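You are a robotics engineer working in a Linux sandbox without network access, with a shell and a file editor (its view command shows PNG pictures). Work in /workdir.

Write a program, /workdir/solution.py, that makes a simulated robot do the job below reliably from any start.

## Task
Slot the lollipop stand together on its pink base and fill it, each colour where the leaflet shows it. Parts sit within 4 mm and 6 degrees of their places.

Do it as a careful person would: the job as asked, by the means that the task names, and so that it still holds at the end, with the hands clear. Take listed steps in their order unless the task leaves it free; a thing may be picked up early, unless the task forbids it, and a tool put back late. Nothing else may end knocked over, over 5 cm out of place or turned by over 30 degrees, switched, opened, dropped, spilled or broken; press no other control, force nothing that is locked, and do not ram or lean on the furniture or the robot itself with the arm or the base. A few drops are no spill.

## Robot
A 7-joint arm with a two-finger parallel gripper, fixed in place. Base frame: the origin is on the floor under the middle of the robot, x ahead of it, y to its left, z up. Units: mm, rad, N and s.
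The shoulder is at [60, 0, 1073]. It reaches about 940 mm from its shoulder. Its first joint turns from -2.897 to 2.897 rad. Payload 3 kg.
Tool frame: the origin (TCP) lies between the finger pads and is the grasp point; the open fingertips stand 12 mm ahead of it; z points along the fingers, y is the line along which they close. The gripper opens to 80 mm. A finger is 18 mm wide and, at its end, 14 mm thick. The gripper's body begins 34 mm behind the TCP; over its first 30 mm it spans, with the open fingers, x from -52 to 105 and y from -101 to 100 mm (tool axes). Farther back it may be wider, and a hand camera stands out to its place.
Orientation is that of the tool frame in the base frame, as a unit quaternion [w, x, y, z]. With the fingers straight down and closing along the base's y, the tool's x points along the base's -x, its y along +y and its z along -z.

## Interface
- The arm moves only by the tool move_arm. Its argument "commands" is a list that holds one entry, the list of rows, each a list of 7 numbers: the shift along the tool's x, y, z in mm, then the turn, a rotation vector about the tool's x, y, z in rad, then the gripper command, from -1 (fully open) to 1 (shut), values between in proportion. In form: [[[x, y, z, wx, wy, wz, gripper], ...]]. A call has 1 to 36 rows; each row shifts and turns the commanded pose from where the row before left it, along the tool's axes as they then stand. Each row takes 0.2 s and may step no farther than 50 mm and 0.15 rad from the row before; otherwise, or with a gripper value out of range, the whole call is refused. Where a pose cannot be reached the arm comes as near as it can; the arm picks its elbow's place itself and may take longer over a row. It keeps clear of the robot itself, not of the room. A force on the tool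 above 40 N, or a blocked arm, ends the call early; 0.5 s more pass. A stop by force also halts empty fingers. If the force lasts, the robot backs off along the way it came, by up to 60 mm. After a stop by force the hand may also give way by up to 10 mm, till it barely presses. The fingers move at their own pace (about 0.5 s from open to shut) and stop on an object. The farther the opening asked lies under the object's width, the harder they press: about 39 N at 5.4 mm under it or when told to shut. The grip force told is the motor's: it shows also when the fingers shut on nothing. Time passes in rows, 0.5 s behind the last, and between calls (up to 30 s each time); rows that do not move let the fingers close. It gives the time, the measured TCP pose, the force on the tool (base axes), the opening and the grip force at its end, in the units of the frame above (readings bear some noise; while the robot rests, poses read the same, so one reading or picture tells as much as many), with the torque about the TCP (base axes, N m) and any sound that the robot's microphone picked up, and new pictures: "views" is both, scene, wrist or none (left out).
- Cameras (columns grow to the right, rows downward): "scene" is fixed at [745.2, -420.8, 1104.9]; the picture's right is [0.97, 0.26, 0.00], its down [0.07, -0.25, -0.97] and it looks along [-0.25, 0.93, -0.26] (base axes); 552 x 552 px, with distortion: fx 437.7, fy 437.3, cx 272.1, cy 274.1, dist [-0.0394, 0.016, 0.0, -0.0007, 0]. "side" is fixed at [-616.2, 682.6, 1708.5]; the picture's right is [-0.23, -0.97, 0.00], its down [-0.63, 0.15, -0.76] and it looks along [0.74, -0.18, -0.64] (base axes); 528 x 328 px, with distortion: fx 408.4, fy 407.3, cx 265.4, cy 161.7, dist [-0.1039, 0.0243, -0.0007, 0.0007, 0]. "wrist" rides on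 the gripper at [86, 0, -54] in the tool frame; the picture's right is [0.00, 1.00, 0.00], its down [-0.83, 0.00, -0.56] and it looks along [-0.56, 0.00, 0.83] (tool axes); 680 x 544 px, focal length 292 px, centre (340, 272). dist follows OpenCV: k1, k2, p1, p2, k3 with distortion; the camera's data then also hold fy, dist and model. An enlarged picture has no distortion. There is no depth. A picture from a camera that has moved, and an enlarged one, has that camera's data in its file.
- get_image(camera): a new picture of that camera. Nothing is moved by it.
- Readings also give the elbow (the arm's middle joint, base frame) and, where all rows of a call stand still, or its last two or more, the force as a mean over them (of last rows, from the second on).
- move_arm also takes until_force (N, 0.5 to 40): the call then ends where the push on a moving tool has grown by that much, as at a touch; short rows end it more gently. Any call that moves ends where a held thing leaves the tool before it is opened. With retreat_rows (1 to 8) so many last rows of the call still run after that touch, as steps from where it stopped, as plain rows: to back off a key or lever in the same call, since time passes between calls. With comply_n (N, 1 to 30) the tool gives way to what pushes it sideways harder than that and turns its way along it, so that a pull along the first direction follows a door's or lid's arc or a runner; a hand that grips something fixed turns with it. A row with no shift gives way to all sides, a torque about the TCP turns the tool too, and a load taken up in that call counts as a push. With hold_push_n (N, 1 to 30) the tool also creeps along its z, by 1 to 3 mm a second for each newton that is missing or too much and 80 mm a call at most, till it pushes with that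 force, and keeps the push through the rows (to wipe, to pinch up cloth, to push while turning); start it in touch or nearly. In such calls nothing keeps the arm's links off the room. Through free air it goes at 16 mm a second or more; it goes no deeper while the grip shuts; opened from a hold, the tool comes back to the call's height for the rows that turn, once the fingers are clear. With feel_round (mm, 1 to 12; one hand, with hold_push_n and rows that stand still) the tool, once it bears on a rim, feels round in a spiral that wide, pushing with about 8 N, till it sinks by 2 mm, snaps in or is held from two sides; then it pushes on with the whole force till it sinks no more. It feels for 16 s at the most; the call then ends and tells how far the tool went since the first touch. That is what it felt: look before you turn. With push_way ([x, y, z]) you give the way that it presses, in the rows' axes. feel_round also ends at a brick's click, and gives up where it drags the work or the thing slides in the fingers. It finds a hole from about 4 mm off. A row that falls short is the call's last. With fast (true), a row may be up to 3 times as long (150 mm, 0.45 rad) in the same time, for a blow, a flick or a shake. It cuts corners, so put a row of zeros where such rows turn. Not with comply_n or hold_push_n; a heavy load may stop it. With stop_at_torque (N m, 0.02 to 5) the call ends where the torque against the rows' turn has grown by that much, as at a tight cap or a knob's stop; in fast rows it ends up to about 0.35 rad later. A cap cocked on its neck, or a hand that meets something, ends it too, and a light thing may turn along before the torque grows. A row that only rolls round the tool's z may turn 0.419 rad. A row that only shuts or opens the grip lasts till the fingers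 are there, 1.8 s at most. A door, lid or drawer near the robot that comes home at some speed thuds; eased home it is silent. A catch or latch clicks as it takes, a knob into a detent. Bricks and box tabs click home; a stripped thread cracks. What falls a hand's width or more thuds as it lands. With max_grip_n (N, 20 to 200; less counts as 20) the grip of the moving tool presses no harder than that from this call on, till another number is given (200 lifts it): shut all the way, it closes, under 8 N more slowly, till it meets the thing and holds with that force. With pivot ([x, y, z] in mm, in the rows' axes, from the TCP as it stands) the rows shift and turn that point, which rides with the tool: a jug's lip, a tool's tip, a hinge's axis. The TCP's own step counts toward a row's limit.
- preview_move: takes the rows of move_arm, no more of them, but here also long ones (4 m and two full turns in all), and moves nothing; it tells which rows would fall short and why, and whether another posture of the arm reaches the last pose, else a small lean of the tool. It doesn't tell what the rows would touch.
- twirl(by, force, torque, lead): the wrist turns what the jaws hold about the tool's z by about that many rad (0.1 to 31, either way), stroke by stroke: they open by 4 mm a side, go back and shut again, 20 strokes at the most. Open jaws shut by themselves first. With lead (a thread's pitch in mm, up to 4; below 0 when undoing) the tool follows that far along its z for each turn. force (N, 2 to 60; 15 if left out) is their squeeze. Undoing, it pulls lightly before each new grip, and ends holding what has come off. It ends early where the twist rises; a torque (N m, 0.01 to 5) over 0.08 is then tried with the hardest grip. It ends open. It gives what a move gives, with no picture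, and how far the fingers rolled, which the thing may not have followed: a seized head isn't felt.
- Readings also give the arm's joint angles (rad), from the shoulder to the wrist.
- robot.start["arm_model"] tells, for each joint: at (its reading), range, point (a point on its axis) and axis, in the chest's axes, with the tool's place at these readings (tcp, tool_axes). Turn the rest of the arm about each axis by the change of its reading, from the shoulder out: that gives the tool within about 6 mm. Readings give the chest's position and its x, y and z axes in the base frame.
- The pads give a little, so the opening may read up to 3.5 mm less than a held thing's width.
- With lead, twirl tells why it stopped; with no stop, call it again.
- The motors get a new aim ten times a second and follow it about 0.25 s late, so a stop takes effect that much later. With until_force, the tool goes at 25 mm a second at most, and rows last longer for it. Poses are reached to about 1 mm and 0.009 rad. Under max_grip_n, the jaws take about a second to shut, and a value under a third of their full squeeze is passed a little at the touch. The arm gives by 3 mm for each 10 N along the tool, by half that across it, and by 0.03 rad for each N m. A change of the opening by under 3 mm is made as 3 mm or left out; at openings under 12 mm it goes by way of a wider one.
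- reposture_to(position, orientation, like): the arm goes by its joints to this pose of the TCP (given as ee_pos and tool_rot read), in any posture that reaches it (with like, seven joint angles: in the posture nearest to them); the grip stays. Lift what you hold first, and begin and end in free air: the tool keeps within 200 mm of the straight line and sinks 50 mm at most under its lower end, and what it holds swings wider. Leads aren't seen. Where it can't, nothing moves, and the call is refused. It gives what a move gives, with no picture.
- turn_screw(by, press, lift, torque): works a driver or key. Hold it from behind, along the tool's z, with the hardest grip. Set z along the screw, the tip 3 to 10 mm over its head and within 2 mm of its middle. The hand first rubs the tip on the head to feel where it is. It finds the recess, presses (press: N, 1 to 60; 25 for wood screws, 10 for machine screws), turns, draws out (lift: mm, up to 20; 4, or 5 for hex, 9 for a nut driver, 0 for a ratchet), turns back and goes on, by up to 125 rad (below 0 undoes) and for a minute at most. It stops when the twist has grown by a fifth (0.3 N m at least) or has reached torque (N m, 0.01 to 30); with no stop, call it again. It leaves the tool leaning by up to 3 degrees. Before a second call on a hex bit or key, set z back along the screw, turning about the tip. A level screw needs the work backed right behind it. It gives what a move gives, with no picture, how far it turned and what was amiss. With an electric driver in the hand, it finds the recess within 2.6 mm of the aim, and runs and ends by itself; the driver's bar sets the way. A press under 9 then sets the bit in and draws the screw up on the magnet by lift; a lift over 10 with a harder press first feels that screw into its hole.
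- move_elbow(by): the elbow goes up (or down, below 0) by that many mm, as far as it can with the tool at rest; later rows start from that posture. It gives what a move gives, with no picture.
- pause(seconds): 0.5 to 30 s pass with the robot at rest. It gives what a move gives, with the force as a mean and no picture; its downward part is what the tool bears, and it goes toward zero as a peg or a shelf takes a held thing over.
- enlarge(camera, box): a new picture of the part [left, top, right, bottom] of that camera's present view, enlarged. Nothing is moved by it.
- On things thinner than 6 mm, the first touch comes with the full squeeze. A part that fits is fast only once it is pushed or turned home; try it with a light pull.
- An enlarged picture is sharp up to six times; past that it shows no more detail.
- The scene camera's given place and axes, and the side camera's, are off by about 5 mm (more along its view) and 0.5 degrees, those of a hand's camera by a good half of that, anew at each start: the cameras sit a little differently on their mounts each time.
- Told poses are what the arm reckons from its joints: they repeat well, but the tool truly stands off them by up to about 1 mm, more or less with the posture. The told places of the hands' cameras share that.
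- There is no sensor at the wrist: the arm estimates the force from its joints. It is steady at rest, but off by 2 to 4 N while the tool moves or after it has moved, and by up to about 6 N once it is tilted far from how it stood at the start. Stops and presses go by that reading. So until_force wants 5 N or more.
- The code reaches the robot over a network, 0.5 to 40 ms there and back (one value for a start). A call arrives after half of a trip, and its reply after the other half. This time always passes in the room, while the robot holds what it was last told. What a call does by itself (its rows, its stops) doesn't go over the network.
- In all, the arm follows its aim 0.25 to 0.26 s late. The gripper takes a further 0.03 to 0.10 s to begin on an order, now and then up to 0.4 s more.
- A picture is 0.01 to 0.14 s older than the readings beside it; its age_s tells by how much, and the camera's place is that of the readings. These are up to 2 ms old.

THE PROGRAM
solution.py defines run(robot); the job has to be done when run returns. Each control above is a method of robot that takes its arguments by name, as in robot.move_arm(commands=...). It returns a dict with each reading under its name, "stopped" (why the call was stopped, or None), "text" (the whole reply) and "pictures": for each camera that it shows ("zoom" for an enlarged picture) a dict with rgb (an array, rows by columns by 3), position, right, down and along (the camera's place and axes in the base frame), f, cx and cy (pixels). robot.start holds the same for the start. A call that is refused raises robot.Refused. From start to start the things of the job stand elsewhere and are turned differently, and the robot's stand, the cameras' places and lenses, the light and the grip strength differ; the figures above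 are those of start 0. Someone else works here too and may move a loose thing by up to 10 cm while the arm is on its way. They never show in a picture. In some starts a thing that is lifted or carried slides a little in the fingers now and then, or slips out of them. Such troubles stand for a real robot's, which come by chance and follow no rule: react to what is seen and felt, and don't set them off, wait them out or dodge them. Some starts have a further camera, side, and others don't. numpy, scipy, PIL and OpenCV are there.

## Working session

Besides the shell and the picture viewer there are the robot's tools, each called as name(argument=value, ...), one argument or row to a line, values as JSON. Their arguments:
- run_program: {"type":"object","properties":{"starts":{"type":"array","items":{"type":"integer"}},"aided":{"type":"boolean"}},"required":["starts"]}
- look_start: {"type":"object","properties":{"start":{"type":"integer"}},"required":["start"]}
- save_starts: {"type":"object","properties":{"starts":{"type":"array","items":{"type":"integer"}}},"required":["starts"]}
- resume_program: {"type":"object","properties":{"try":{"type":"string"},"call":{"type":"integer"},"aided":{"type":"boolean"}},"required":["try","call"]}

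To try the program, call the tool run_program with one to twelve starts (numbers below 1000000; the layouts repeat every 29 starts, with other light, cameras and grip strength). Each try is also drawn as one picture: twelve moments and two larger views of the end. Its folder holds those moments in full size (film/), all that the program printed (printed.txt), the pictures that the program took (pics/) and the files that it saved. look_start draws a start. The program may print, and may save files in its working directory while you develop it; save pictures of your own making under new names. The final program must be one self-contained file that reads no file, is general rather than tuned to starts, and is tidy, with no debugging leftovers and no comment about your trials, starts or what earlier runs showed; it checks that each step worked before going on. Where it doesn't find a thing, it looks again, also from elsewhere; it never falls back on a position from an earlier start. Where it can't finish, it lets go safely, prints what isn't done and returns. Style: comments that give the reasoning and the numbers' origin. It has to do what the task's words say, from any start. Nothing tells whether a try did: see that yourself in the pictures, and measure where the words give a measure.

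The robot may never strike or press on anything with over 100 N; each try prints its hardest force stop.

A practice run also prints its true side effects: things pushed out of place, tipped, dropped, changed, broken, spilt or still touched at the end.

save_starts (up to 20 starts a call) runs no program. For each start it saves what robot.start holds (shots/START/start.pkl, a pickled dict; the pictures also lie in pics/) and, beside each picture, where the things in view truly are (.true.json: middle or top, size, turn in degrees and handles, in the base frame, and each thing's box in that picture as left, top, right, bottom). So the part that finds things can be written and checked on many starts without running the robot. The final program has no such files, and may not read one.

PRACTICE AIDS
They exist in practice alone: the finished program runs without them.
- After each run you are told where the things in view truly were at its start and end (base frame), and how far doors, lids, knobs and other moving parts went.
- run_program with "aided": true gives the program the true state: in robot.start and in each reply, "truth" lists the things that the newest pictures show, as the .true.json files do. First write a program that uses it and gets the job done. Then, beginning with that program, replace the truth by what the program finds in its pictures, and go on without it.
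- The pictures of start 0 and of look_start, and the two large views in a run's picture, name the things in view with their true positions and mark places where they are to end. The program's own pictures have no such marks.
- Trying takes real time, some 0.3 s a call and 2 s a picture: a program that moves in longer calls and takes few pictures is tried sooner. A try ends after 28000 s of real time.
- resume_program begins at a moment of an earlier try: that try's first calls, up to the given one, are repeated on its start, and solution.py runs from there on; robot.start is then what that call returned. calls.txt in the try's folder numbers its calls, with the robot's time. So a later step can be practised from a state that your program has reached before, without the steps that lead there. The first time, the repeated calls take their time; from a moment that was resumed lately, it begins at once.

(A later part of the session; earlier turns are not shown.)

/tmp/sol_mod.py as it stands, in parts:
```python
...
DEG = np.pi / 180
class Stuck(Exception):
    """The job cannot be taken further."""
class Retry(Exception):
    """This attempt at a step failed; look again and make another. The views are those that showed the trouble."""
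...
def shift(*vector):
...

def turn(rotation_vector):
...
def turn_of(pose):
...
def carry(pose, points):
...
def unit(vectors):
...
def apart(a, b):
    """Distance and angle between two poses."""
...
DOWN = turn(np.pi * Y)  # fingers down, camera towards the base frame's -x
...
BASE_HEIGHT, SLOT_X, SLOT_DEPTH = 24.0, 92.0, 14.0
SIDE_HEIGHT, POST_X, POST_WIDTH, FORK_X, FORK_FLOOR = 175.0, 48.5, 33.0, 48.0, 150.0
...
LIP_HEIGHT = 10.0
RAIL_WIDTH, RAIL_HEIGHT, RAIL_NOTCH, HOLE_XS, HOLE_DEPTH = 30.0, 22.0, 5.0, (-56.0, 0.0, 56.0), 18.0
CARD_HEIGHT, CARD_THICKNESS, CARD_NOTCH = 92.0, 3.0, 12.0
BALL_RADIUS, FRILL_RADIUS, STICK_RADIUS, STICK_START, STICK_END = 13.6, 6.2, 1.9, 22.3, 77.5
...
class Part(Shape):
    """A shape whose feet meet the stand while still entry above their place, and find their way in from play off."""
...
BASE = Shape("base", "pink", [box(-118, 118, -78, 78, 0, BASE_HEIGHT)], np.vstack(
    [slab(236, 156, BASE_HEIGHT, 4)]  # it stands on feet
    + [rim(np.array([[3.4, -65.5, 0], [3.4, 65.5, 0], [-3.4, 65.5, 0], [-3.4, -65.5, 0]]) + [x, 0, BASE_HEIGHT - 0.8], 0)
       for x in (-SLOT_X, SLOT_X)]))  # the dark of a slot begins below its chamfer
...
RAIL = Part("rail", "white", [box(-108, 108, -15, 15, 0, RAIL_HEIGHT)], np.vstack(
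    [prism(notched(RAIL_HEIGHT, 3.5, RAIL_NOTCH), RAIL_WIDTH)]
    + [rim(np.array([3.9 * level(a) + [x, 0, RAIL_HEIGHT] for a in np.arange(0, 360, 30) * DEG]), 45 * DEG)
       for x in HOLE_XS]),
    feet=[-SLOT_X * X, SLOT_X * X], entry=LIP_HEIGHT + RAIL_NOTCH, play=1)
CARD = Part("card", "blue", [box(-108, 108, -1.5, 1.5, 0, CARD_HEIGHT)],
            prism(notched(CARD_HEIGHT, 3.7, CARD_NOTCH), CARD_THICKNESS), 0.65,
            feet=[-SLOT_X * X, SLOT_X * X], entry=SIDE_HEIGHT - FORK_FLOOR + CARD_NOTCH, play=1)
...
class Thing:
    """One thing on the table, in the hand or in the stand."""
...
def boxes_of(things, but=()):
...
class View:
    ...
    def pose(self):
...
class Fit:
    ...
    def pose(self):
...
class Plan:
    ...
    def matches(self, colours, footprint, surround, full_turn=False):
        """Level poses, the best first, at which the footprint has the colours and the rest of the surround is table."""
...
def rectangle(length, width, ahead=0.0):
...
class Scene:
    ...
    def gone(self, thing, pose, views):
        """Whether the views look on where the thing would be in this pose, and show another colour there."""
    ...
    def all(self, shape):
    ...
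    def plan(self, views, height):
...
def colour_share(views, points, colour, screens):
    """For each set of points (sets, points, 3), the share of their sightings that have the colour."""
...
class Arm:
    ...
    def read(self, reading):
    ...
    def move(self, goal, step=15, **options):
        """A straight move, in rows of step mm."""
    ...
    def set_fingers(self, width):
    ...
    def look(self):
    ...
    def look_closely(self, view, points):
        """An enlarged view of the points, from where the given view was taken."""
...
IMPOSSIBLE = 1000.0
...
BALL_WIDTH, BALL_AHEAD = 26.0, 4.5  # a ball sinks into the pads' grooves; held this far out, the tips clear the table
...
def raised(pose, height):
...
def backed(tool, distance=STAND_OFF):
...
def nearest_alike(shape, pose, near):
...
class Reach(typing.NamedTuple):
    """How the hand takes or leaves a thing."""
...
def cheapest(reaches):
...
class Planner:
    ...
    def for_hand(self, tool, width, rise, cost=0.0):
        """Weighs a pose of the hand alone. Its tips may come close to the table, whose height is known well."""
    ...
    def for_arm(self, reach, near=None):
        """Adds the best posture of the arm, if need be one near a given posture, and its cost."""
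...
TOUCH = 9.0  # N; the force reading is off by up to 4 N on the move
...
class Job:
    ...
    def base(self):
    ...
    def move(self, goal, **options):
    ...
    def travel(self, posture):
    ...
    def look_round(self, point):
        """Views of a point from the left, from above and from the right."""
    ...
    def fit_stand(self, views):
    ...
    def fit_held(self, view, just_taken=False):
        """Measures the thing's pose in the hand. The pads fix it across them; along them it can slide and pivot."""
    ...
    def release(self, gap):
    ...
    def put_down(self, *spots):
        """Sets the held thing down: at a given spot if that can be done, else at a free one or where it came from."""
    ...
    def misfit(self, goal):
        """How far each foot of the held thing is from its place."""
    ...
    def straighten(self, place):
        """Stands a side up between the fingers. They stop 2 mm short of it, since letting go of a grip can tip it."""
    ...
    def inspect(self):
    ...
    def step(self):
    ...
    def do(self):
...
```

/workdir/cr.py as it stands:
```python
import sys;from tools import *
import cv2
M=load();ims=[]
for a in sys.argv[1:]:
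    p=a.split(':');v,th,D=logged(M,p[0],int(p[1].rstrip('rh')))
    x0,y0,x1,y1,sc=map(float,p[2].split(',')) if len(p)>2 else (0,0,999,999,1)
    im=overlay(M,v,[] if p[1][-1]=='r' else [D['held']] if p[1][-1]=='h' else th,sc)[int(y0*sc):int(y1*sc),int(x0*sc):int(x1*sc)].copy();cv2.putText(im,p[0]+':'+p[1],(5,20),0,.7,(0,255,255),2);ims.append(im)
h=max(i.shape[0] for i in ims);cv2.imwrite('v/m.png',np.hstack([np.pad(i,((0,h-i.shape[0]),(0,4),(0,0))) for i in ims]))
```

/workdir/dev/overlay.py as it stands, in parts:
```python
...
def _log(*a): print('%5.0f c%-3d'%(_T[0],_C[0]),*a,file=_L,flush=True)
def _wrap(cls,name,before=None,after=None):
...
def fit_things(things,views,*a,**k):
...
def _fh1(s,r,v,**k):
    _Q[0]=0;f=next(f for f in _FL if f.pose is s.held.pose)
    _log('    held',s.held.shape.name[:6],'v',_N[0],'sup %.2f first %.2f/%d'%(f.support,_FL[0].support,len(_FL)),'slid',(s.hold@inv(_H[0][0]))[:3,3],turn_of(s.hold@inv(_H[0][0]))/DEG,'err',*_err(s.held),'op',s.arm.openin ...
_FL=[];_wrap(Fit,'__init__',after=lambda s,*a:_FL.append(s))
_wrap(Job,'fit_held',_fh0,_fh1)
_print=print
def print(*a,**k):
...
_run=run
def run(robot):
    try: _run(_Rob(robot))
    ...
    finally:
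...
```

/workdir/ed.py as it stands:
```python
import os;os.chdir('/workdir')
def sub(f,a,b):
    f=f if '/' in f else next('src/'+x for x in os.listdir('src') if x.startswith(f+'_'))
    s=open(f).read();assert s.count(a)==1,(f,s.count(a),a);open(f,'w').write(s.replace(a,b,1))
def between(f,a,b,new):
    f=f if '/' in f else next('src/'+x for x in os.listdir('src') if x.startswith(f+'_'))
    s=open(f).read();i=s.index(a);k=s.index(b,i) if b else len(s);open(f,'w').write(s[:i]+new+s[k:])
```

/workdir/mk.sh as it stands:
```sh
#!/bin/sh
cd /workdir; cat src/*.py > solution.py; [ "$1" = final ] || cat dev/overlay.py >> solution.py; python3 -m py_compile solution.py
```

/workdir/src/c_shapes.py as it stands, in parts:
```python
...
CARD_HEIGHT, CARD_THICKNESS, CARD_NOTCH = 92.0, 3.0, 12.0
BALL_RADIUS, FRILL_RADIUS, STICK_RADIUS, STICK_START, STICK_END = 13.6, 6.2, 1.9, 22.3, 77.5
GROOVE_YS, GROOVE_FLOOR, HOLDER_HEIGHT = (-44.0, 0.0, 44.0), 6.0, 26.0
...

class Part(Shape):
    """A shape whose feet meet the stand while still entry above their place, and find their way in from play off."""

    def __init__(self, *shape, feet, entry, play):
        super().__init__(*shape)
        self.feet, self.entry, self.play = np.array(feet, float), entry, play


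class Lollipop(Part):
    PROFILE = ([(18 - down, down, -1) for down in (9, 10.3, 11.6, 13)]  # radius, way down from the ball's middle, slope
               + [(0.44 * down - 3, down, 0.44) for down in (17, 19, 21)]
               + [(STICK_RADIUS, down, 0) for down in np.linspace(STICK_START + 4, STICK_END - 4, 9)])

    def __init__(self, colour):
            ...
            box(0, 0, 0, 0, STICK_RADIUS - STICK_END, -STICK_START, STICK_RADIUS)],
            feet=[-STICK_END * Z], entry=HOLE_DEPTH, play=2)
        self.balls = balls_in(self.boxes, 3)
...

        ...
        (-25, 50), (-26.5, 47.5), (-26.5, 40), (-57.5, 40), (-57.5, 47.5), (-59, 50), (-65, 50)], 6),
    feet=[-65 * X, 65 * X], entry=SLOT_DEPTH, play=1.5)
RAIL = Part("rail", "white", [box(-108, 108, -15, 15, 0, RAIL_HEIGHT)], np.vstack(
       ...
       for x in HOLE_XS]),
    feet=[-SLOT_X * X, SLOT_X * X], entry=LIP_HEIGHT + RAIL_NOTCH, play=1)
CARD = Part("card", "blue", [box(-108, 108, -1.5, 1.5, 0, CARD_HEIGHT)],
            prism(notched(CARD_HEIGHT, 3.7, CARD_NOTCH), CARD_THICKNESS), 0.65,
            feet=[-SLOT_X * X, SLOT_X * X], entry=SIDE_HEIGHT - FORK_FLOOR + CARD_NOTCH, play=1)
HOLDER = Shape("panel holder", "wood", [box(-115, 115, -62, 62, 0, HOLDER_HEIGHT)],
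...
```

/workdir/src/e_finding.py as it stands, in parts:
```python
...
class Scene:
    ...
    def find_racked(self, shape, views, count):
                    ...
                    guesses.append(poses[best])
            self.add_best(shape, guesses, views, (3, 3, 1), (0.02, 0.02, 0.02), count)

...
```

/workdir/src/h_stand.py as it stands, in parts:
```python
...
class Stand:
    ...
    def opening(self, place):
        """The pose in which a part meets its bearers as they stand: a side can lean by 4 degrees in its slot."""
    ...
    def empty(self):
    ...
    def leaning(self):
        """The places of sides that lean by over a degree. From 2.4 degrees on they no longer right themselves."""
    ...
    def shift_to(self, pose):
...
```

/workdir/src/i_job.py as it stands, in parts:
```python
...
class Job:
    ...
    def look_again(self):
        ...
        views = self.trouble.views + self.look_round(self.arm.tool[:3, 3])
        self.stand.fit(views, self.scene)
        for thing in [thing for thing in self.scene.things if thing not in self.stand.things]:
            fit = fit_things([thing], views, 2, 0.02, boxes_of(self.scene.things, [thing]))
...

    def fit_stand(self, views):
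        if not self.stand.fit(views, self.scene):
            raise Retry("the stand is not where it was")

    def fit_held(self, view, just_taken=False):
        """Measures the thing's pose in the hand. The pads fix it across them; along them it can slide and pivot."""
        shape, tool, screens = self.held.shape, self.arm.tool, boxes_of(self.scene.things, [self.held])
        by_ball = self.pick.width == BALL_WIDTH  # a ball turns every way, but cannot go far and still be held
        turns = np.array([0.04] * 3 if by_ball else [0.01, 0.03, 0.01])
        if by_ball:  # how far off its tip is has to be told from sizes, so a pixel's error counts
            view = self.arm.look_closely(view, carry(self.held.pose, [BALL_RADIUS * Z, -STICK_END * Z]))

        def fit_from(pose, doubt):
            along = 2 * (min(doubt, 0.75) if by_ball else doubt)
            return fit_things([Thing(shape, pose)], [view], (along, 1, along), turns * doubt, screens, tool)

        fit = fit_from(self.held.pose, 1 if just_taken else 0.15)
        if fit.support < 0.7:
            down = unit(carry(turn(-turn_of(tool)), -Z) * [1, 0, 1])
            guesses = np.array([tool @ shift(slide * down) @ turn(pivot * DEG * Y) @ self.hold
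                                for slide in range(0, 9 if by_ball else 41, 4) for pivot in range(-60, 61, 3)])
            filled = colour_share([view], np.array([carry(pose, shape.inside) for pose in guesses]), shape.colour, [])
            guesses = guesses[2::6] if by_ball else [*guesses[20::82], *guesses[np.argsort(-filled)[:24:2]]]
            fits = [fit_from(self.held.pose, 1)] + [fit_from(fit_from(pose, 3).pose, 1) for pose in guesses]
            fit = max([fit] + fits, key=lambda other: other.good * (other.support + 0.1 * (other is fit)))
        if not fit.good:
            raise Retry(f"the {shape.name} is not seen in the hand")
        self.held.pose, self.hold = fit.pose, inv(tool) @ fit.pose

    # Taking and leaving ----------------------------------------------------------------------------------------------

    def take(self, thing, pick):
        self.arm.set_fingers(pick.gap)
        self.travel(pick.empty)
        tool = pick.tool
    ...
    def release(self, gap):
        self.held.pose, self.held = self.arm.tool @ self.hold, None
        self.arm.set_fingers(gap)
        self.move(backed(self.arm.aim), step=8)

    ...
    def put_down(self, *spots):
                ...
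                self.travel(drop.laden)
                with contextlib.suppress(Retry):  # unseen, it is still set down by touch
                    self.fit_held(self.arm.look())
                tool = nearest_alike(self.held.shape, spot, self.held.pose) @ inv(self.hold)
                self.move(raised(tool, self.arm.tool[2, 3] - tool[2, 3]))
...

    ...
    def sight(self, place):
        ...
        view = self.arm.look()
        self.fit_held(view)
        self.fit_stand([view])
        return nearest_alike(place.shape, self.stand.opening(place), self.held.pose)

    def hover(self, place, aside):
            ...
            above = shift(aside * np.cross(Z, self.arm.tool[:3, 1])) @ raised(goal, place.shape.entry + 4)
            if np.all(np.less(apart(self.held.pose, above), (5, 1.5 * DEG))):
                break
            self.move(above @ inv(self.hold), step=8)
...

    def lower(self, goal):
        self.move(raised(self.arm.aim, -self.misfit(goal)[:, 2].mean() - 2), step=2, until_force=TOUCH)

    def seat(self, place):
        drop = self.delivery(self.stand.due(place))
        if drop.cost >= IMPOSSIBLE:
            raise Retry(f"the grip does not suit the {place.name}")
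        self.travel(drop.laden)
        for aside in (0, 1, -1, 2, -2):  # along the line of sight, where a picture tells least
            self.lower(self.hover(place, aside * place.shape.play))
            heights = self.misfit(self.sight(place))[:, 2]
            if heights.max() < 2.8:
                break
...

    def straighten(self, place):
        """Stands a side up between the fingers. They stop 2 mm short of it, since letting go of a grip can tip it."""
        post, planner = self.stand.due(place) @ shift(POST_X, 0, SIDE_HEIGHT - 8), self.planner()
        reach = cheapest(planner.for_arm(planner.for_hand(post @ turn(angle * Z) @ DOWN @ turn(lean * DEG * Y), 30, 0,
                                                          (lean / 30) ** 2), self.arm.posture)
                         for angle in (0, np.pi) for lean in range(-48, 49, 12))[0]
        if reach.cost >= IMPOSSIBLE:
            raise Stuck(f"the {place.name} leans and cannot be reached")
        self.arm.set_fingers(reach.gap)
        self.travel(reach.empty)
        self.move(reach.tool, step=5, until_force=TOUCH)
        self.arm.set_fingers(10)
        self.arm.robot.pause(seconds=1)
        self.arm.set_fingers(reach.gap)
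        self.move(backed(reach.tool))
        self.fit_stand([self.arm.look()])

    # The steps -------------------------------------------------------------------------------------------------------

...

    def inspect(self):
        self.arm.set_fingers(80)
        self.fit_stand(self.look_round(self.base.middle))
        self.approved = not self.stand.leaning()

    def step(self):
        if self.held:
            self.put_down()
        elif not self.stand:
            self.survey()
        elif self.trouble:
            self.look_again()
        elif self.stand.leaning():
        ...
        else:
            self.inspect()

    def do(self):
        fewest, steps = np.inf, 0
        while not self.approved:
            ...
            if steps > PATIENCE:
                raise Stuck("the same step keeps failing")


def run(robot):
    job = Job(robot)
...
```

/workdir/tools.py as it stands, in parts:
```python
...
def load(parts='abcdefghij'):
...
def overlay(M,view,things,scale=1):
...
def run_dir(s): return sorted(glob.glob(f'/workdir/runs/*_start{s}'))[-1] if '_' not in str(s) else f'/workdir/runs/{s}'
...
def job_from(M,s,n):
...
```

View /workdir/v/m.png

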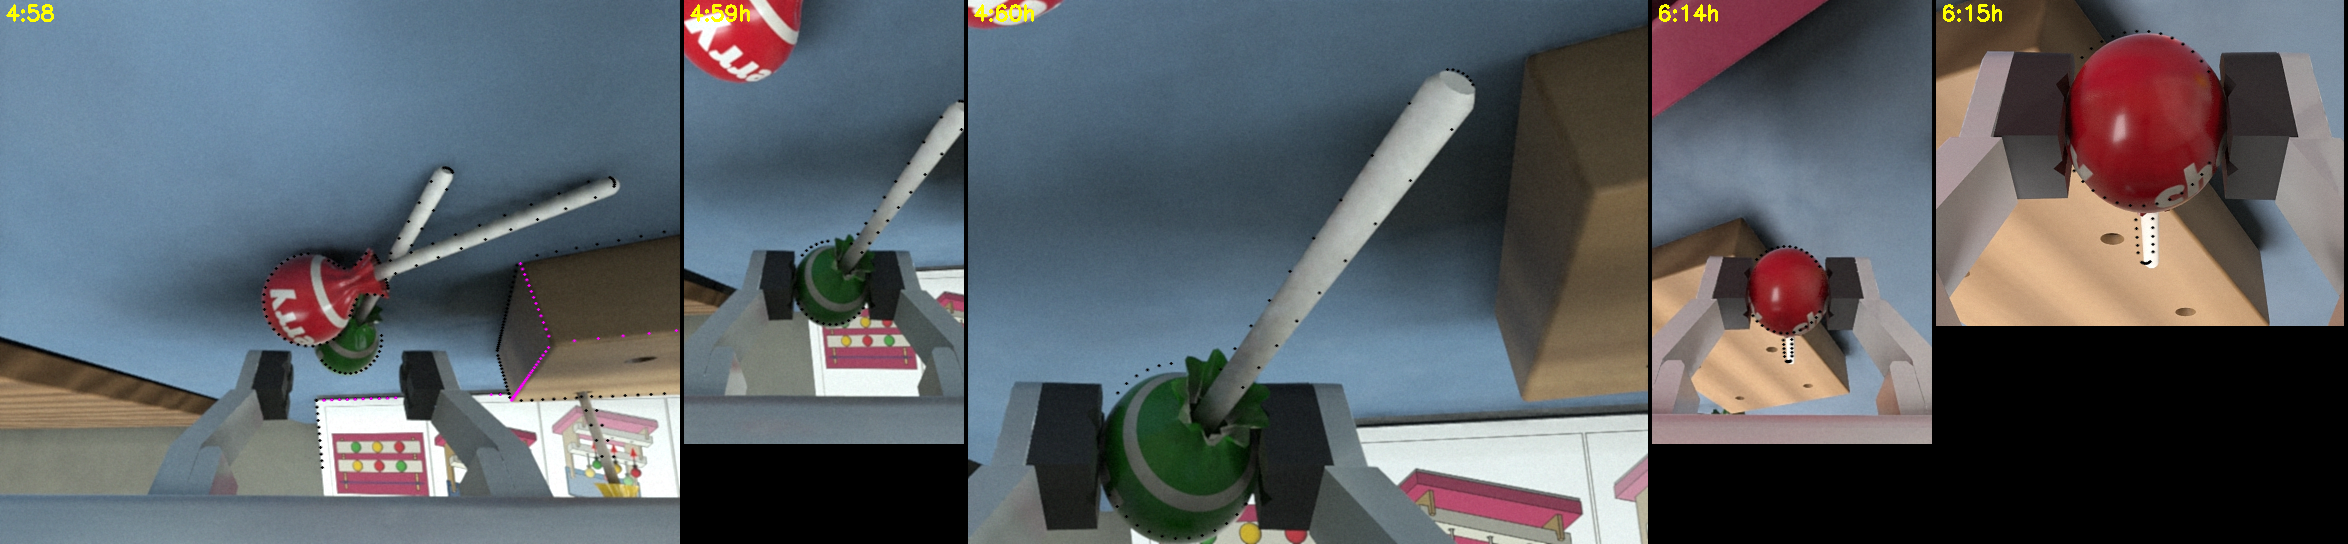

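```bash
cd /workdir && cp -r src /tmp/src_024 && cat > /tmp/e.py <<'E'
import sys;sys.path.insert(0,'/workdir')
from ed import *
sub('c','13.6, 6.2, 1.9, 22.3, 77.5','13.6, 6.2, 1.97, 22.3, 77.5')
between('c','class Part(Shape):','class Lollipop','''class Part(Shape):
    """A shape whose feet go into the stand, and find their way from play off.

    snags are the heights above their place at which the feet can meet something instead, from the first to the last.
    """

    def __init__(self, *shape, feet, snags, play):
        super().__init__(*shape)
        self.feet, self.play = np.array(feet, float), play
        self.entry, self.home = snags[0], 0.56 * snags[-1]  # below home it is past the last snag


''')
sub('c','entry=HOLE_DEPTH,','snags=[HOLE_DEPTH],')
sub('c','entry=SLOT_DEPTH,','snags=[SLOT_DEPTH],')
sub('c','entry=LIP_HEIGHT + RAIL_NOTCH,','snags=[LIP_HEIGHT + RAIL_NOTCH, RAIL_NOTCH],')
sub('c','entry=SIDE_HEIGHT - FORK_FLOOR + CARD_NOTCH,','snags=[SIDE_HEIGHT - FORK_FLOOR + CARD_NOTCH, CARD_NOTCH],')
between('i','    def fit_held(','    # Taking and leaving','''    def fit_held(self, view, just_taken=False):
        """Measures the thing's pose in the hand, if it is seen. Along the pads it can slide and pivot, but not across."""
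        shape, tool, screens = self.held.shape, self.arm.tool, boxes_of(self.scene.things, [self.held])
        by_ball = self.pick.width == BALL_WIDTH  # a ball turns every way, but cannot go far and still be held
        turns = np.array([0.04] * 3 if by_ball else [0.01, 0.03, 0.01])

        def fit_from(pose, doubt, view=view):
            along = 2 * (min(doubt, 0.75) if by_ball else doubt)
            deeper = 0.1 * along if shape is CARD else along  # seen edge on, the card shows little of how deep it is
            return fit_things([Thing(shape, pose)], [view], (along, 1, deeper), turns * doubt, screens, tool)

        fit = fit_from(self.held.pose, 1 if just_taken else 0.15)
        if fit.support < 0.7:
            down = unit(carry(turn(-turn_of(tool)), -Z) * [1, 0, 1])
            guesses = np.array([tool @ shift(slide * down) @ turn(pivot * DEG * Y) @ self.hold
                                for slide in range(0, 9 if by_ball else 41, 4) for pivot in range(-60, 61, 3)])
            filled = colour_share([view], np.array([carry(pose, shape.inside) for pose in guesses]), shape.colour, [])
            guesses = guesses[2::6] if by_ball else [*guesses[20::82], *guesses[np.argsort(-filled)[:24:2]]]
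            fits = [fit_from(self.held.pose, 1)] + [fit_from(fit_from(pose, 3).pose, 1) for pose in guesses]
            slid = max(fits, key=lambda other: other.good * (other.support + other.closeness))
            if slid.good and slid.support > (max(0.7, fit.support + 0.15) if fit.good else 0.55):
                fit = slid
        if fit.good and by_ball:  # how far off its tip is has to be told from sizes, so a pixel's error counts
            close = self.arm.look_closely(view, carry(fit.pose, [BALL_RADIUS * Z, -STICK_END * Z]))
            fit = max(fit_from(fit.pose, 0.5, close), fit, key=lambda other: other.good and other.support > 0.55)
        if fit.good:
            self.held.pose, self.hold = fit.pose, inv(tool) @ fit.pose
        return fit.good

''')
sub('i','''                with contextlib.suppress(Retry):  # unseen, it is still set down by touch
                    self.fit_held(self.arm.look())
''','''                self.fit_held(self.arm.look())  # unseen, it is still set down by touch
''')
sub('i','''        self.fit_held(view)
        self.fit_stand([view])
''','''        if not self.fit_held(view):
            raise Retry(f"the {place.shape.name} is not seen in the hand")
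        self.fit_stand([view])
''')
sub('i','''            if np.all(np.less(apart(self.held.pose, above), (5, 1.5 * DEG))):
''','''            uneven = np.ptp(self.misfit(above), axis=0).max()
            if uneven < 1.5 and np.all(np.less(apart(self.held.pose, above), (5, 1.5 * DEG))):
''')
sub('i','[:, 2].mean() - 2)','[:, 2].mean() - 5)')
sub('i','heights.max() < 2.8','heights.max() < place.shape.home')
sub('i','''self.stand.due(place))
        self.fit_stand([self.arm.look()])
''','''self.stand.due(place))
        views = [self.arm.look()]
        if not (self.stand.fit(views, self.scene) and self.stand.sits(place, views, self.scene)):
            self.inspect()
''')
between('i','    def straighten(','        self.arm.robot.pause','''    def straighten(self, place):
        """Stands a side up between the fingers. They stop 2 mm short of it, since letting go of a grip can tip it."""
        due, planner, reaches = self.stand.due(place), self.planner(), []
        for angle, roll, lean in itertools.product((0, 180), range(-30, 31, 15), range(-48, 49, 16)):
            slant = np.sin(abs(roll) * DEG)  # a far side is reached only with the fingers slanting across it
            pads = (due @ shift(POST_X, 0, SIDE_HEIGHT - 11 - 12 * slant) @ turn(angle * DEG * Z) @ DOWN
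                    @ turn(roll * DEG * X) @ turn(lean * DEG * Y))
            reach = planner.for_hand(backed(pads, 3), 30 + 50 * slant, 0, (lean / 30) ** 2 + 6 * slant)
            reaches.append(planner.for_arm(reach, self.arm.posture))
        reach = cheapest(reaches)[0]
        if reach.cost >= IMPOSSIBLE:
            raise Stuck(f"the {place.name} leans and cannot be reached")
        self.arm.set_fingers(reach.gap)
        self.travel(reach.empty)
        self.move(reach.tool, step=5, until_force=TOUCH)
        x, y, z = np.abs(due[:3, 1] @ reach.tool[:3, :3])
        self.arm.set_fingers((10 + 18 * (x + z)) / y)  # leaves 10 mm between the nearest corners of the 18 mm pads
''')
between('i','    def inspect(','    def step(','''    def inspect(self):
        """Looks at the stand from all round. A part that bears others sits right if they do."""
        self.arm.set_fingers(80)
        views = self.look_round(self.base.middle)
        self.fit_stand(views)
        filled = [place for place in self.stand.places if place.thing]
        for place in filled:
            if not any(place in other.bearers for other in filled) and not self.stand.sits(place, views, self.scene):
                place.thing = None
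                raise Retry(f"the {place.name} does not sit right", *views)

''')
sub('i','''        else:
            self.inspect()
''','''        else:
            self.inspect()
            self.approved = not self.stand.leaning()
''')
between('i','def run(robot):',None,'''    def let_go(self):
        """Sets down what is held, by touch where it is if there is no better way, and takes the hand clear."""
        with contextlib.suppress(Retry, Stuck):
            if self.held:
                self.put_down()
        with contextlib.suppress(Retry):
            if self.held:
                lowest = carry(self.held.pose, self.held.shape.balls[:, :3])[:, 2].min()
                self.move(raised(self.arm.aim, self.scene.table_height - lowest), step=5, until_force=TOUCH)
                self.release(self.pick.gap)


def run(robot):
    job = Job(robot)
    try:
        job.do()
    except (Stuck, robot.Refused) as trouble:
        job.let_go()
        undone = [place.name for place in job.stand.empty() + job.stand.leaning()] if job.stand else ["everything"]
        print(f"Not finished: {trouble}. Not in place: {', '.join(undone) or 'nothing, as far as was seen'}.")
''')
sub('i','''failing")


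    def let_go''','''failing")

    def let_go''')
sub('i','''        self.stand.fit(views, self.scene)
        for thing''','''        if not self.stand.fit(views, self.scene):
            views += self.look_round(self.base.middle)
            self.stand.find(views, self.scene)
        for thing''')
open('src/h_stand.py','w').write(open('/tmp/src_024/h_stand.py').read().rstrip()+'''

    def find(self, views, scene):
        """Looks for the stand all about the place where it stood."""
        first = self.rest
        tops = scene.plan(views, BASE_HEIGHT).matches(["pink"], rectangle(236, 156), rectangle(276, 196))
        for guess in [first] + [nearest_alike(BASE, raised(top, -BASE_HEIGHT), first) for top in tops[:1]]:
            self.shift_to(guess)
            self.rest = fit_things(self.things, views, (6, 6, 0.3), (0.001, 0.001, 0.05),
                                   boxes_of(scene.things, self.things)).pose
            if self.fit(views, scene):
                return
        self.rest = first
        self.shift_to(first)

    def sits(self, place, views, scene):
        """Measures a part that was let go: its feet must be home and within 4 mm, and it must lean only by its play."""
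        thing = place.thing
        fit = fit_things([thing], views, 2, 0.04, boxes_of(scene.things, [thing]))
        if not fit.good or scene.gone(thing, fit.pose, views):
            return False
        goal = nearest_alike(place.shape, self.opening(place), fit.pose)
        off = np.abs(carry(fit.pose, place.shape.feet) - carry(goal, place.shape.feet))
        thing.pose = fit.pose
        return np.all(off < [4, 4, place.shape.home]) and apart(fit.pose, goal)[1] < 9 * DEG


''')
sub('dev/overlay.py','''    _Q[0]=0;f=next(f for f in _FL if f.pose is s.held.pose)
''','''    _Q[0]=0;f=next((f for f in _FL if f.pose is s.held.pose),_FL[0])
    if not r: _log('    HELD NOT SEEN')
''')
sub('dev/overlay.py','_print=print',"_wrap(Stand,'sits',after=lambda s,r,p,*a:r or _log('  NOT SITTING',p.name))\n_wrap(Job,'inspect',lambda s:_log('INSPECT'))\n_print=print")
E
python3 /tmp/e.py && ./mk.sh && cat > dev/t_held.py <<'E'
# benchmark of the in-hand fit on logged just-taken views, with disturbed beliefs
import sys;sys.path.insert(0,'/workdir')
from tools import *
import cv2,re,time
np.set_printoptions(precision=1,suppress=True,linewidth=200)
M=load();from sol_mod import *
rng=np.random.default_rng(1)
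for s in sys.argv[2:]:
    for n in re.findall(r'held (?:%s).* v (\d+) sup.*\n.*(?:SEAT|Not fin)'%sys.argv[1],open(run_dir(s)+'/log.txt').read()):
        j,v,D=job_from(M,s,int(n));sh=j.held.shape
        if isinstance(sh,Lollipop):
            z=v;j,v,D=job_from(M,s,int(n)-1);j.arm.look_closely=lambda *a:z
        j.pick=Reach(width=BALL_WIDTH if isinstance(sh,Lollipop) else 30);h0=j.hold;t0=time.time()
        ok=j.fit_held(v,True);ref=j.hold;f=fit_things([j.held],[v],.3,.005,[],D['tool'])
        c=carry(j.held.pose,{'side':[0,0,87.5],'rail':[0,0,11],'card':[0,0,46]}.get(sh.name,[0,0,-31.8]));x=min(D['truth'],key=lambda t:norm(c-t['centre']))
        out=[]
        for k in range(6):
            if isinstance(sh,Lollipop): j.hold=shift(rng.normal(size=3)*[2.5,.5,2.5])@shift(ref[:3,3])@turn(rng.normal(size=3)*.08)@shift(-ref[:3,3])@ref
            else: j.hold=turn(rng.normal()*.1*Y)@shift(rng.normal()*1,0,-rng.random()*(10 if sh is RAIL else 25))@ref
            j.held.pose=D['tool']@j.hold
            out.append(norm(carry(j.hold,sh.feet)-carry(ref,sh.feet),axis=1).max() if j.fit_held(v,True) else -1)
        print(s,n,sh.name[:3],ok,'sup %.2f cl %.2f'%(f.support,f.closeness),'at',ref[:3,3],'err',c-x['centre'],'tilt %.1f'%(np.arccos(j.held.pose[2,2] if 0 else (D['tool']@ref)[2,2])/DEG-x['tilt']),np.array(out),'%.1fs'%(time.time()-t0))
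E
python3 dev/t_held.py 'red|gre|yel' 024_start4 024_start6 024_start5 024_start8; python3 dev/t_held.py card 024_start4 024_start5 024_start7 024_start8 023_start0 023_start3
```

```text
024_start4 60 gre True sup 0.71 cl 0.47 at [-1.2  0.5  3.4] err [ 0.3 -1.4  1.2] tilt 0.4 [ 1.3  0.5  0.4  0.5 20.6  0.5] 10.5s
024_start6 15 red True sup 1.00 cl 0.58 at [0.6 0.6 3. ] err [ 0.6 -0.1  0.4] tilt 0.9 [ 0.6  0.4 22.3  0.5  0.6 61.6] 5.3s
024_start5 79 gre True sup 0.92 cl 0.71 at [ 1.8 -0.1  2.4] err [-0.4 -0.4  2.1] tilt 0.4 [0. 0. 0. 0. 0. 0.] 3.4s
024_start5 90 red True sup 1.00 cl 0.76 at [-0.1 -0.2  4.5] err [-0.2 -0.3  2.2] tilt 0.3 [0. 0. 0. 0. 0. 0.] 0.5s
024_start5 101 yel True sup 0.92 cl 0.66 at [-0.4  0.1  4.7] err [-0.5  0.1  1.6] tilt 0.5 [0. 0. 0. 0. 0. 0.] 3.6s
024_start5 112 red True sup 0.95 cl 0.62 at [0.7 0.3 3.4] err [ 0.  -0.1  1.8] tilt 0.4 [0. 0. 0. 0. 0. 0.] 5.5s
024_start5 123 yel True sup 1.00 cl 0.77 at [-0.9  0.2  4.9] err [-0.3 -0.3  1. ] tilt 0.5 [0. 0. 0. 0. 0. 0.] 0.3s
024_start5 134 gre True sup 1.00 cl 0.75 at [0.5 0.4 2.3] err [-1.4 -0.   2.1] tilt 0.1 [0. 0. 0. 0. 0. 0.] 2.3s
024_start8 59 gre True sup 0.96 cl 0.78 at [1.4 0.9 3.1] err [ 1.3 -0.2  2.1] tilt 0.0 [0. 0. 0. 0. 0. 0.] 1.8s
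024_start8 70 red True sup 0.96 cl 0.72 at [-1.   0.3  4.3] err [ 0.1 -0.5  1.5] tilt 0.3 [0. 0. 0. 0. 0. 0.] 0.5s
024_start8 81 yel True sup 0.96 cl 0.70 at [ 0.5 -0.1  4. ] err [-0.  -1.2  2. ] tilt -0.3 [0. 0. 0. 0. 0. 0.] 3.1s
024_start8 92 red True sup 1.00 cl 0.79 at [2.1 0.1 2.9] err [-0.5 -1.4  2.8] tilt -0.5 [0. 0. 0. 0. 0. 0.] 0.4s
024_start8 103 yel True sup 0.96 cl 0.71 at [ 1.1 -0.4  3.3] err [-0.1 -1.9  2.2] tilt -0.9 [0. 0. 0. 0. 0. 0.] 0.4s
024_start8 114 gre True sup 0.93 cl 0.83 at [1.5 0.7 2.6] err [ 1.3 -0.4  1.9] tilt -0.5 [0. 0. 0. 0. 0. 0.] 1.6s
024_start4 48 car True sup 0.81 cl 0.53 at [-41.2   0.3  72.3] err [0.9 0.5 2.3] tilt 0.4 [ 6.2 -1.  -1.  11.8 11.2  8.1] 6.7s
024_start5 71 car True sup 0.93 cl 0.43 at [-38.7  -0.   72.6] err [-1.8  0.2 -1.8] tilt -0.2 [9.9 0.2 1.  0.2 0.7 9.8] 7.9s
024_start7 89 car True sup 0.82 cl 0.55 at [-40.7  -0.3  71.1] err [ 0.3 -0.3  2.3] tilt 1.4 [4.  5.4 5.1 3.2 7.4 4.5] 6.1s
024_start7 107 car True sup 0.89 cl 0.52 at [-39.6   0.4  71.7] err [0.3 0.1 0.5] tilt -0.0 [7.6 9.3 6.7 8.8 6.7 5.9] 6.3s
024_start7 140 car True sup 0.89 cl 0.52 at [-40.1   0.3  71.3] err [ 0.7 -0.4  1.4] tilt -0.0 [ 8.3  8.3  6.9  6.6  6.8 10.3] 4.0s
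024_start7 173 car True sup 0.89 cl 0.54 at [-41.4   0.6  72.2] err [-0.4 -0.3  1.4] tilt 0.0 [7.9 8.3 7.6 8.5 9.  5.3] 5.1s
024_start7 207 car True sup 0.89 cl 0.52 at [-39.4   0.8  71.7] err [ 0.1 -0.5  0.5] tilt -0.0 [ 8.9  6.2  9.7  9.7 11.4  8.2] 6.5s
024_start7 240 car True sup 0.89 cl 0.52 at [-40.4   0.4  71.1] err [-0.2 -0.3  0.5] tilt 0.1 [9.7 8.7 6.4 9.1 3.5 6.2] 3.6s
024_start7 273 car True sup 0.89 cl 0.51 at [-39.9   0.6  71.8] err [ 0.1 -0.1  1.2] tilt 0.1 [9.9 6.  9.5 8.3 8.2 4.1] 5.2s
024_start7 306 car True sup 0.89 cl 0.53 at [-40.9   0.6  71.5] err [ 0.2 -0.6  0.9] tilt -0.0 [ 8.3 10.   9.7  9.9  9.8  9.2] 8.6s
024_start8 51 car True sup 0.67 cl 0.65 at [-40.1   0.2  71.3] err [ 2.  -0.7  1.5] tilt 0.3 [11.7  1.9  0.2  0.5  2.7  1.8] 6.7s
023_start0 53 car True sup 0.85 cl 0.32 at [-39.7  -0.1  72. ] err [-1.2  0.6  3.5] tilt -0.5 [5.4 5.5 8.6 7.7 5.5 7.1] 5.7s
023_start3 117 car True sup 0.79 cl 0.62 at [-40.2   0.   71.8] err [ 1.6 -0.2  1.6] tilt -0.1 [0.  2.8 2.6 1.6 0.2 0.8] 5.3s
```

```bash
cd /workdir && python3 cr.py 7:89r:300,100,360,380,4 7:91r:300,100,360,380,4 4:48r:310,100,370,380,4 5:71r:300,100,370,380,4 8:51r:310,100,380,380,4 023_start0:53r:310,100,380,380,4 023_start3:117r:310,100,380,380,4
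```

```text
(no output)
```

View /workdir/v/m.png

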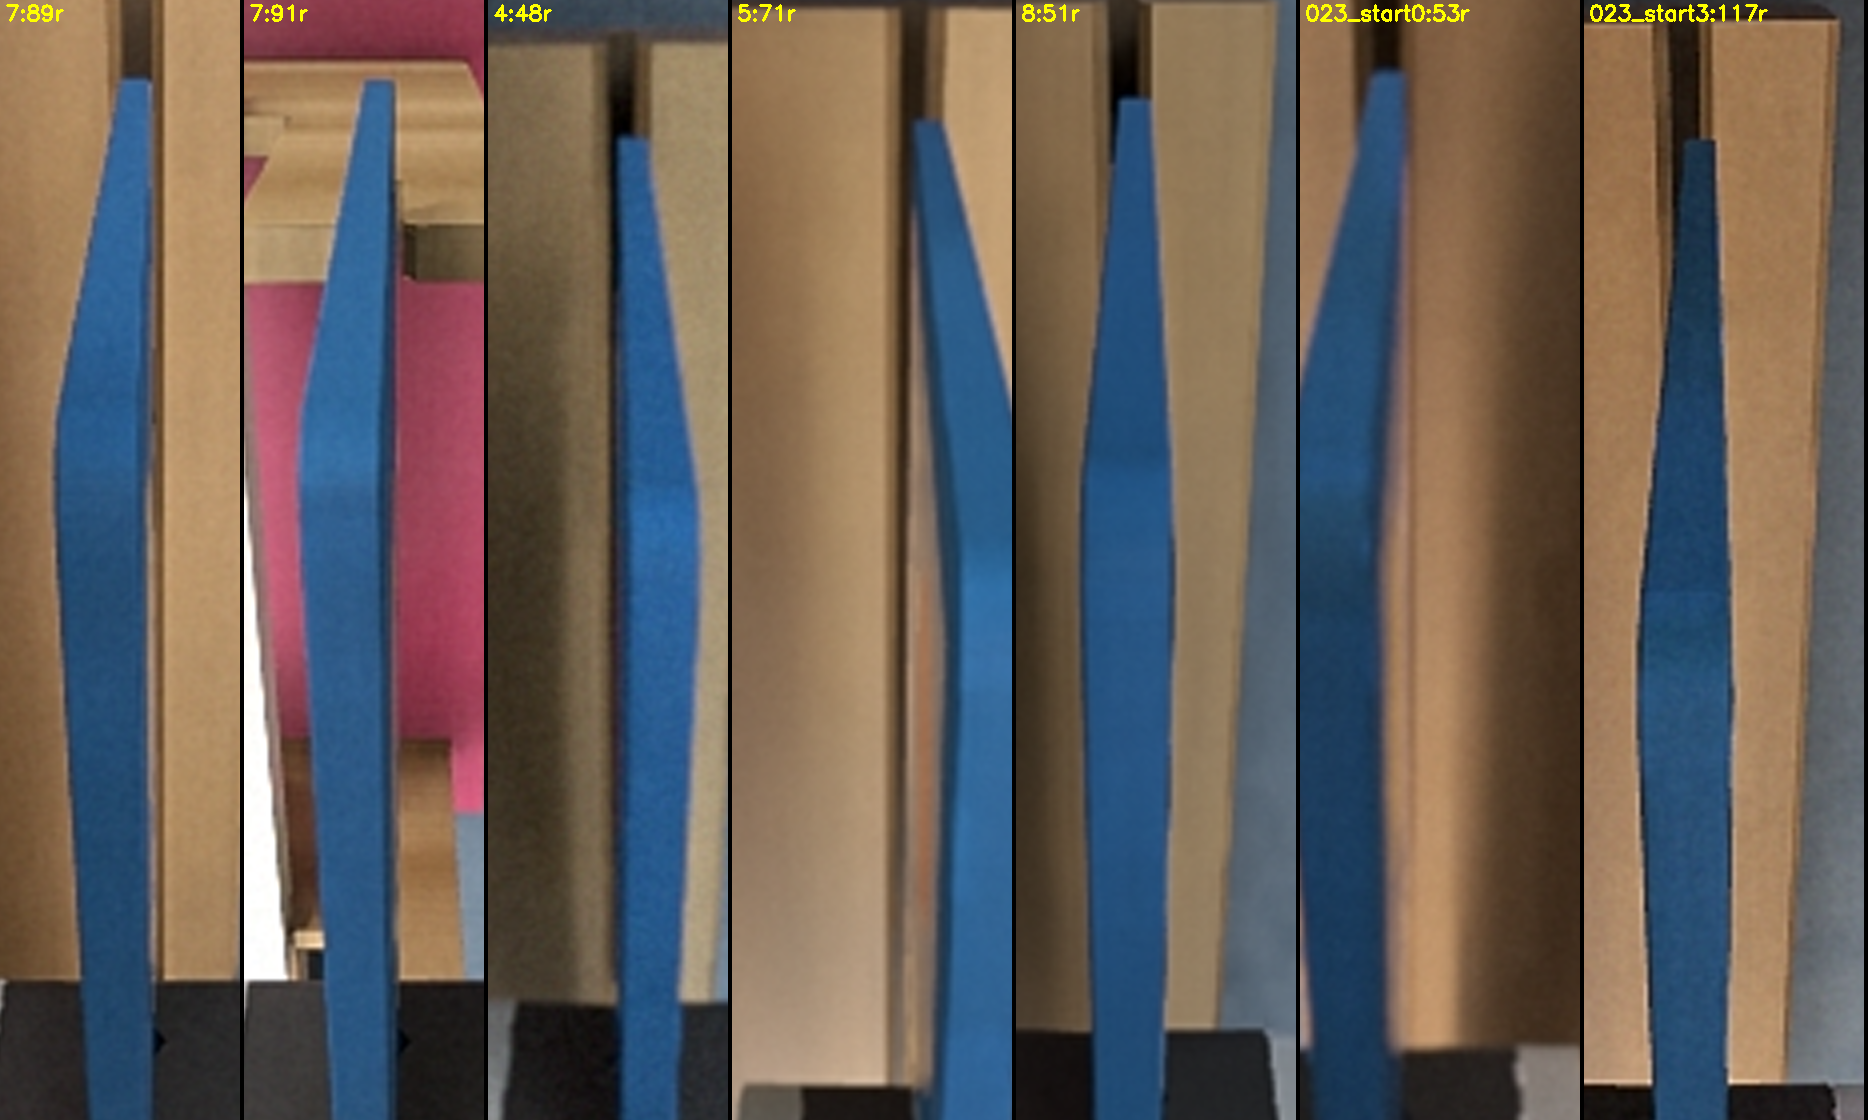

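```bash
cd /workdir && cat > /tmp/e.py <<'E'
import sys;sys.path.insert(0,'/workdir')
from ed import *
sub('e','views, (3, 3, 1), (0.02, 0.02, 0.02), count)','views, (3, 3, 1), (0.035, 0.035, 0.02), count)')
sub('i','''        self.arm.set_fingers(gap)
        self.move(backed(self.arm.aim), step=8)''','''        self.arm.set_fingers(self.arm.opening + 0.3)  # takes the squeeze off before the pads part from it
        self.arm.set_fingers(gap)
        self.move(backed(self.arm.aim), step=8)''')
E
python3 /tmp/e.py && ./mk.sh; grep -n -B3 'missing' runs/024_start7/log.txt | cut -c1-150 | sed -n 1,14p
```

```text
1:   32 c26  found 15 missing [] cpu 22
--
185-  440 c282     fit yellow 1 v [77, 78, 79] sup 0.96 col 0.99 n 148 d [ 0.3 -0.  -0.5] [ 0.  -0.1  0.4] err [0.1 1.2 0.8] 81
186-  440 c282     fit green  1 v [77, 78, 79] sup 0.94 col 0.94 n 57 d [ 0.2  1.1 -1.7] [0.7 0.2 0.3] err [-0.3 -0.3  0.5] 81
187-  440 c282     fit green  1 v [77, 78, 79] sup 0.77 col 0.97 n 124 d [0.  1.3 0.6] [-1.  -0.7 -0.1] err [-0.5  1.9  3.4] 81
188:  440 c282 found 15 missing [] cpu 76
--
273-  596 c378     fit green  1 v [102, 103, 104] sup 0.85 col 0.97 n 185 d [-0.7  1.7 -1. ] [-0.6 -0.3 -0.6] err [-1.2  2.3  1.9] 81
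274-  596 c378     fit card 1 v [102, 103, 104] sup 0.66 col 0.40 n 369 d [-4.   2.1 -4. ] [ 0.1 -1.9  0.2] err [-1.4  1.5  1.5] 3
275-  596 c378     fit red lo 1 v [102, 103, 104] sup 0.88 col 0.98 n 77 d [ 0.6 -1.  -1. ] [0.6 0.1 0. ] err [ 0.3 -0.5  0.2] 81
276:  596 c378 found 15 missing [] cpu 87
--
340-  701 c440     fit green  1 v [120, 121, 122] sup 0.90 col 0.97 n 191 d [-0.7  1.8 -0.8] [-0.5 -0.2 -0.6] err [-1.1  2.4  2.1] 81
341-  701 c440     fit red lo 1 v [120, 121, 122] sup 0.90 col 0.99 n 70 d [ 1.1 -0.8 -1.5] [0.5 0.2 0.3] err [ 0.8 -0.3 -0.3] 81
```

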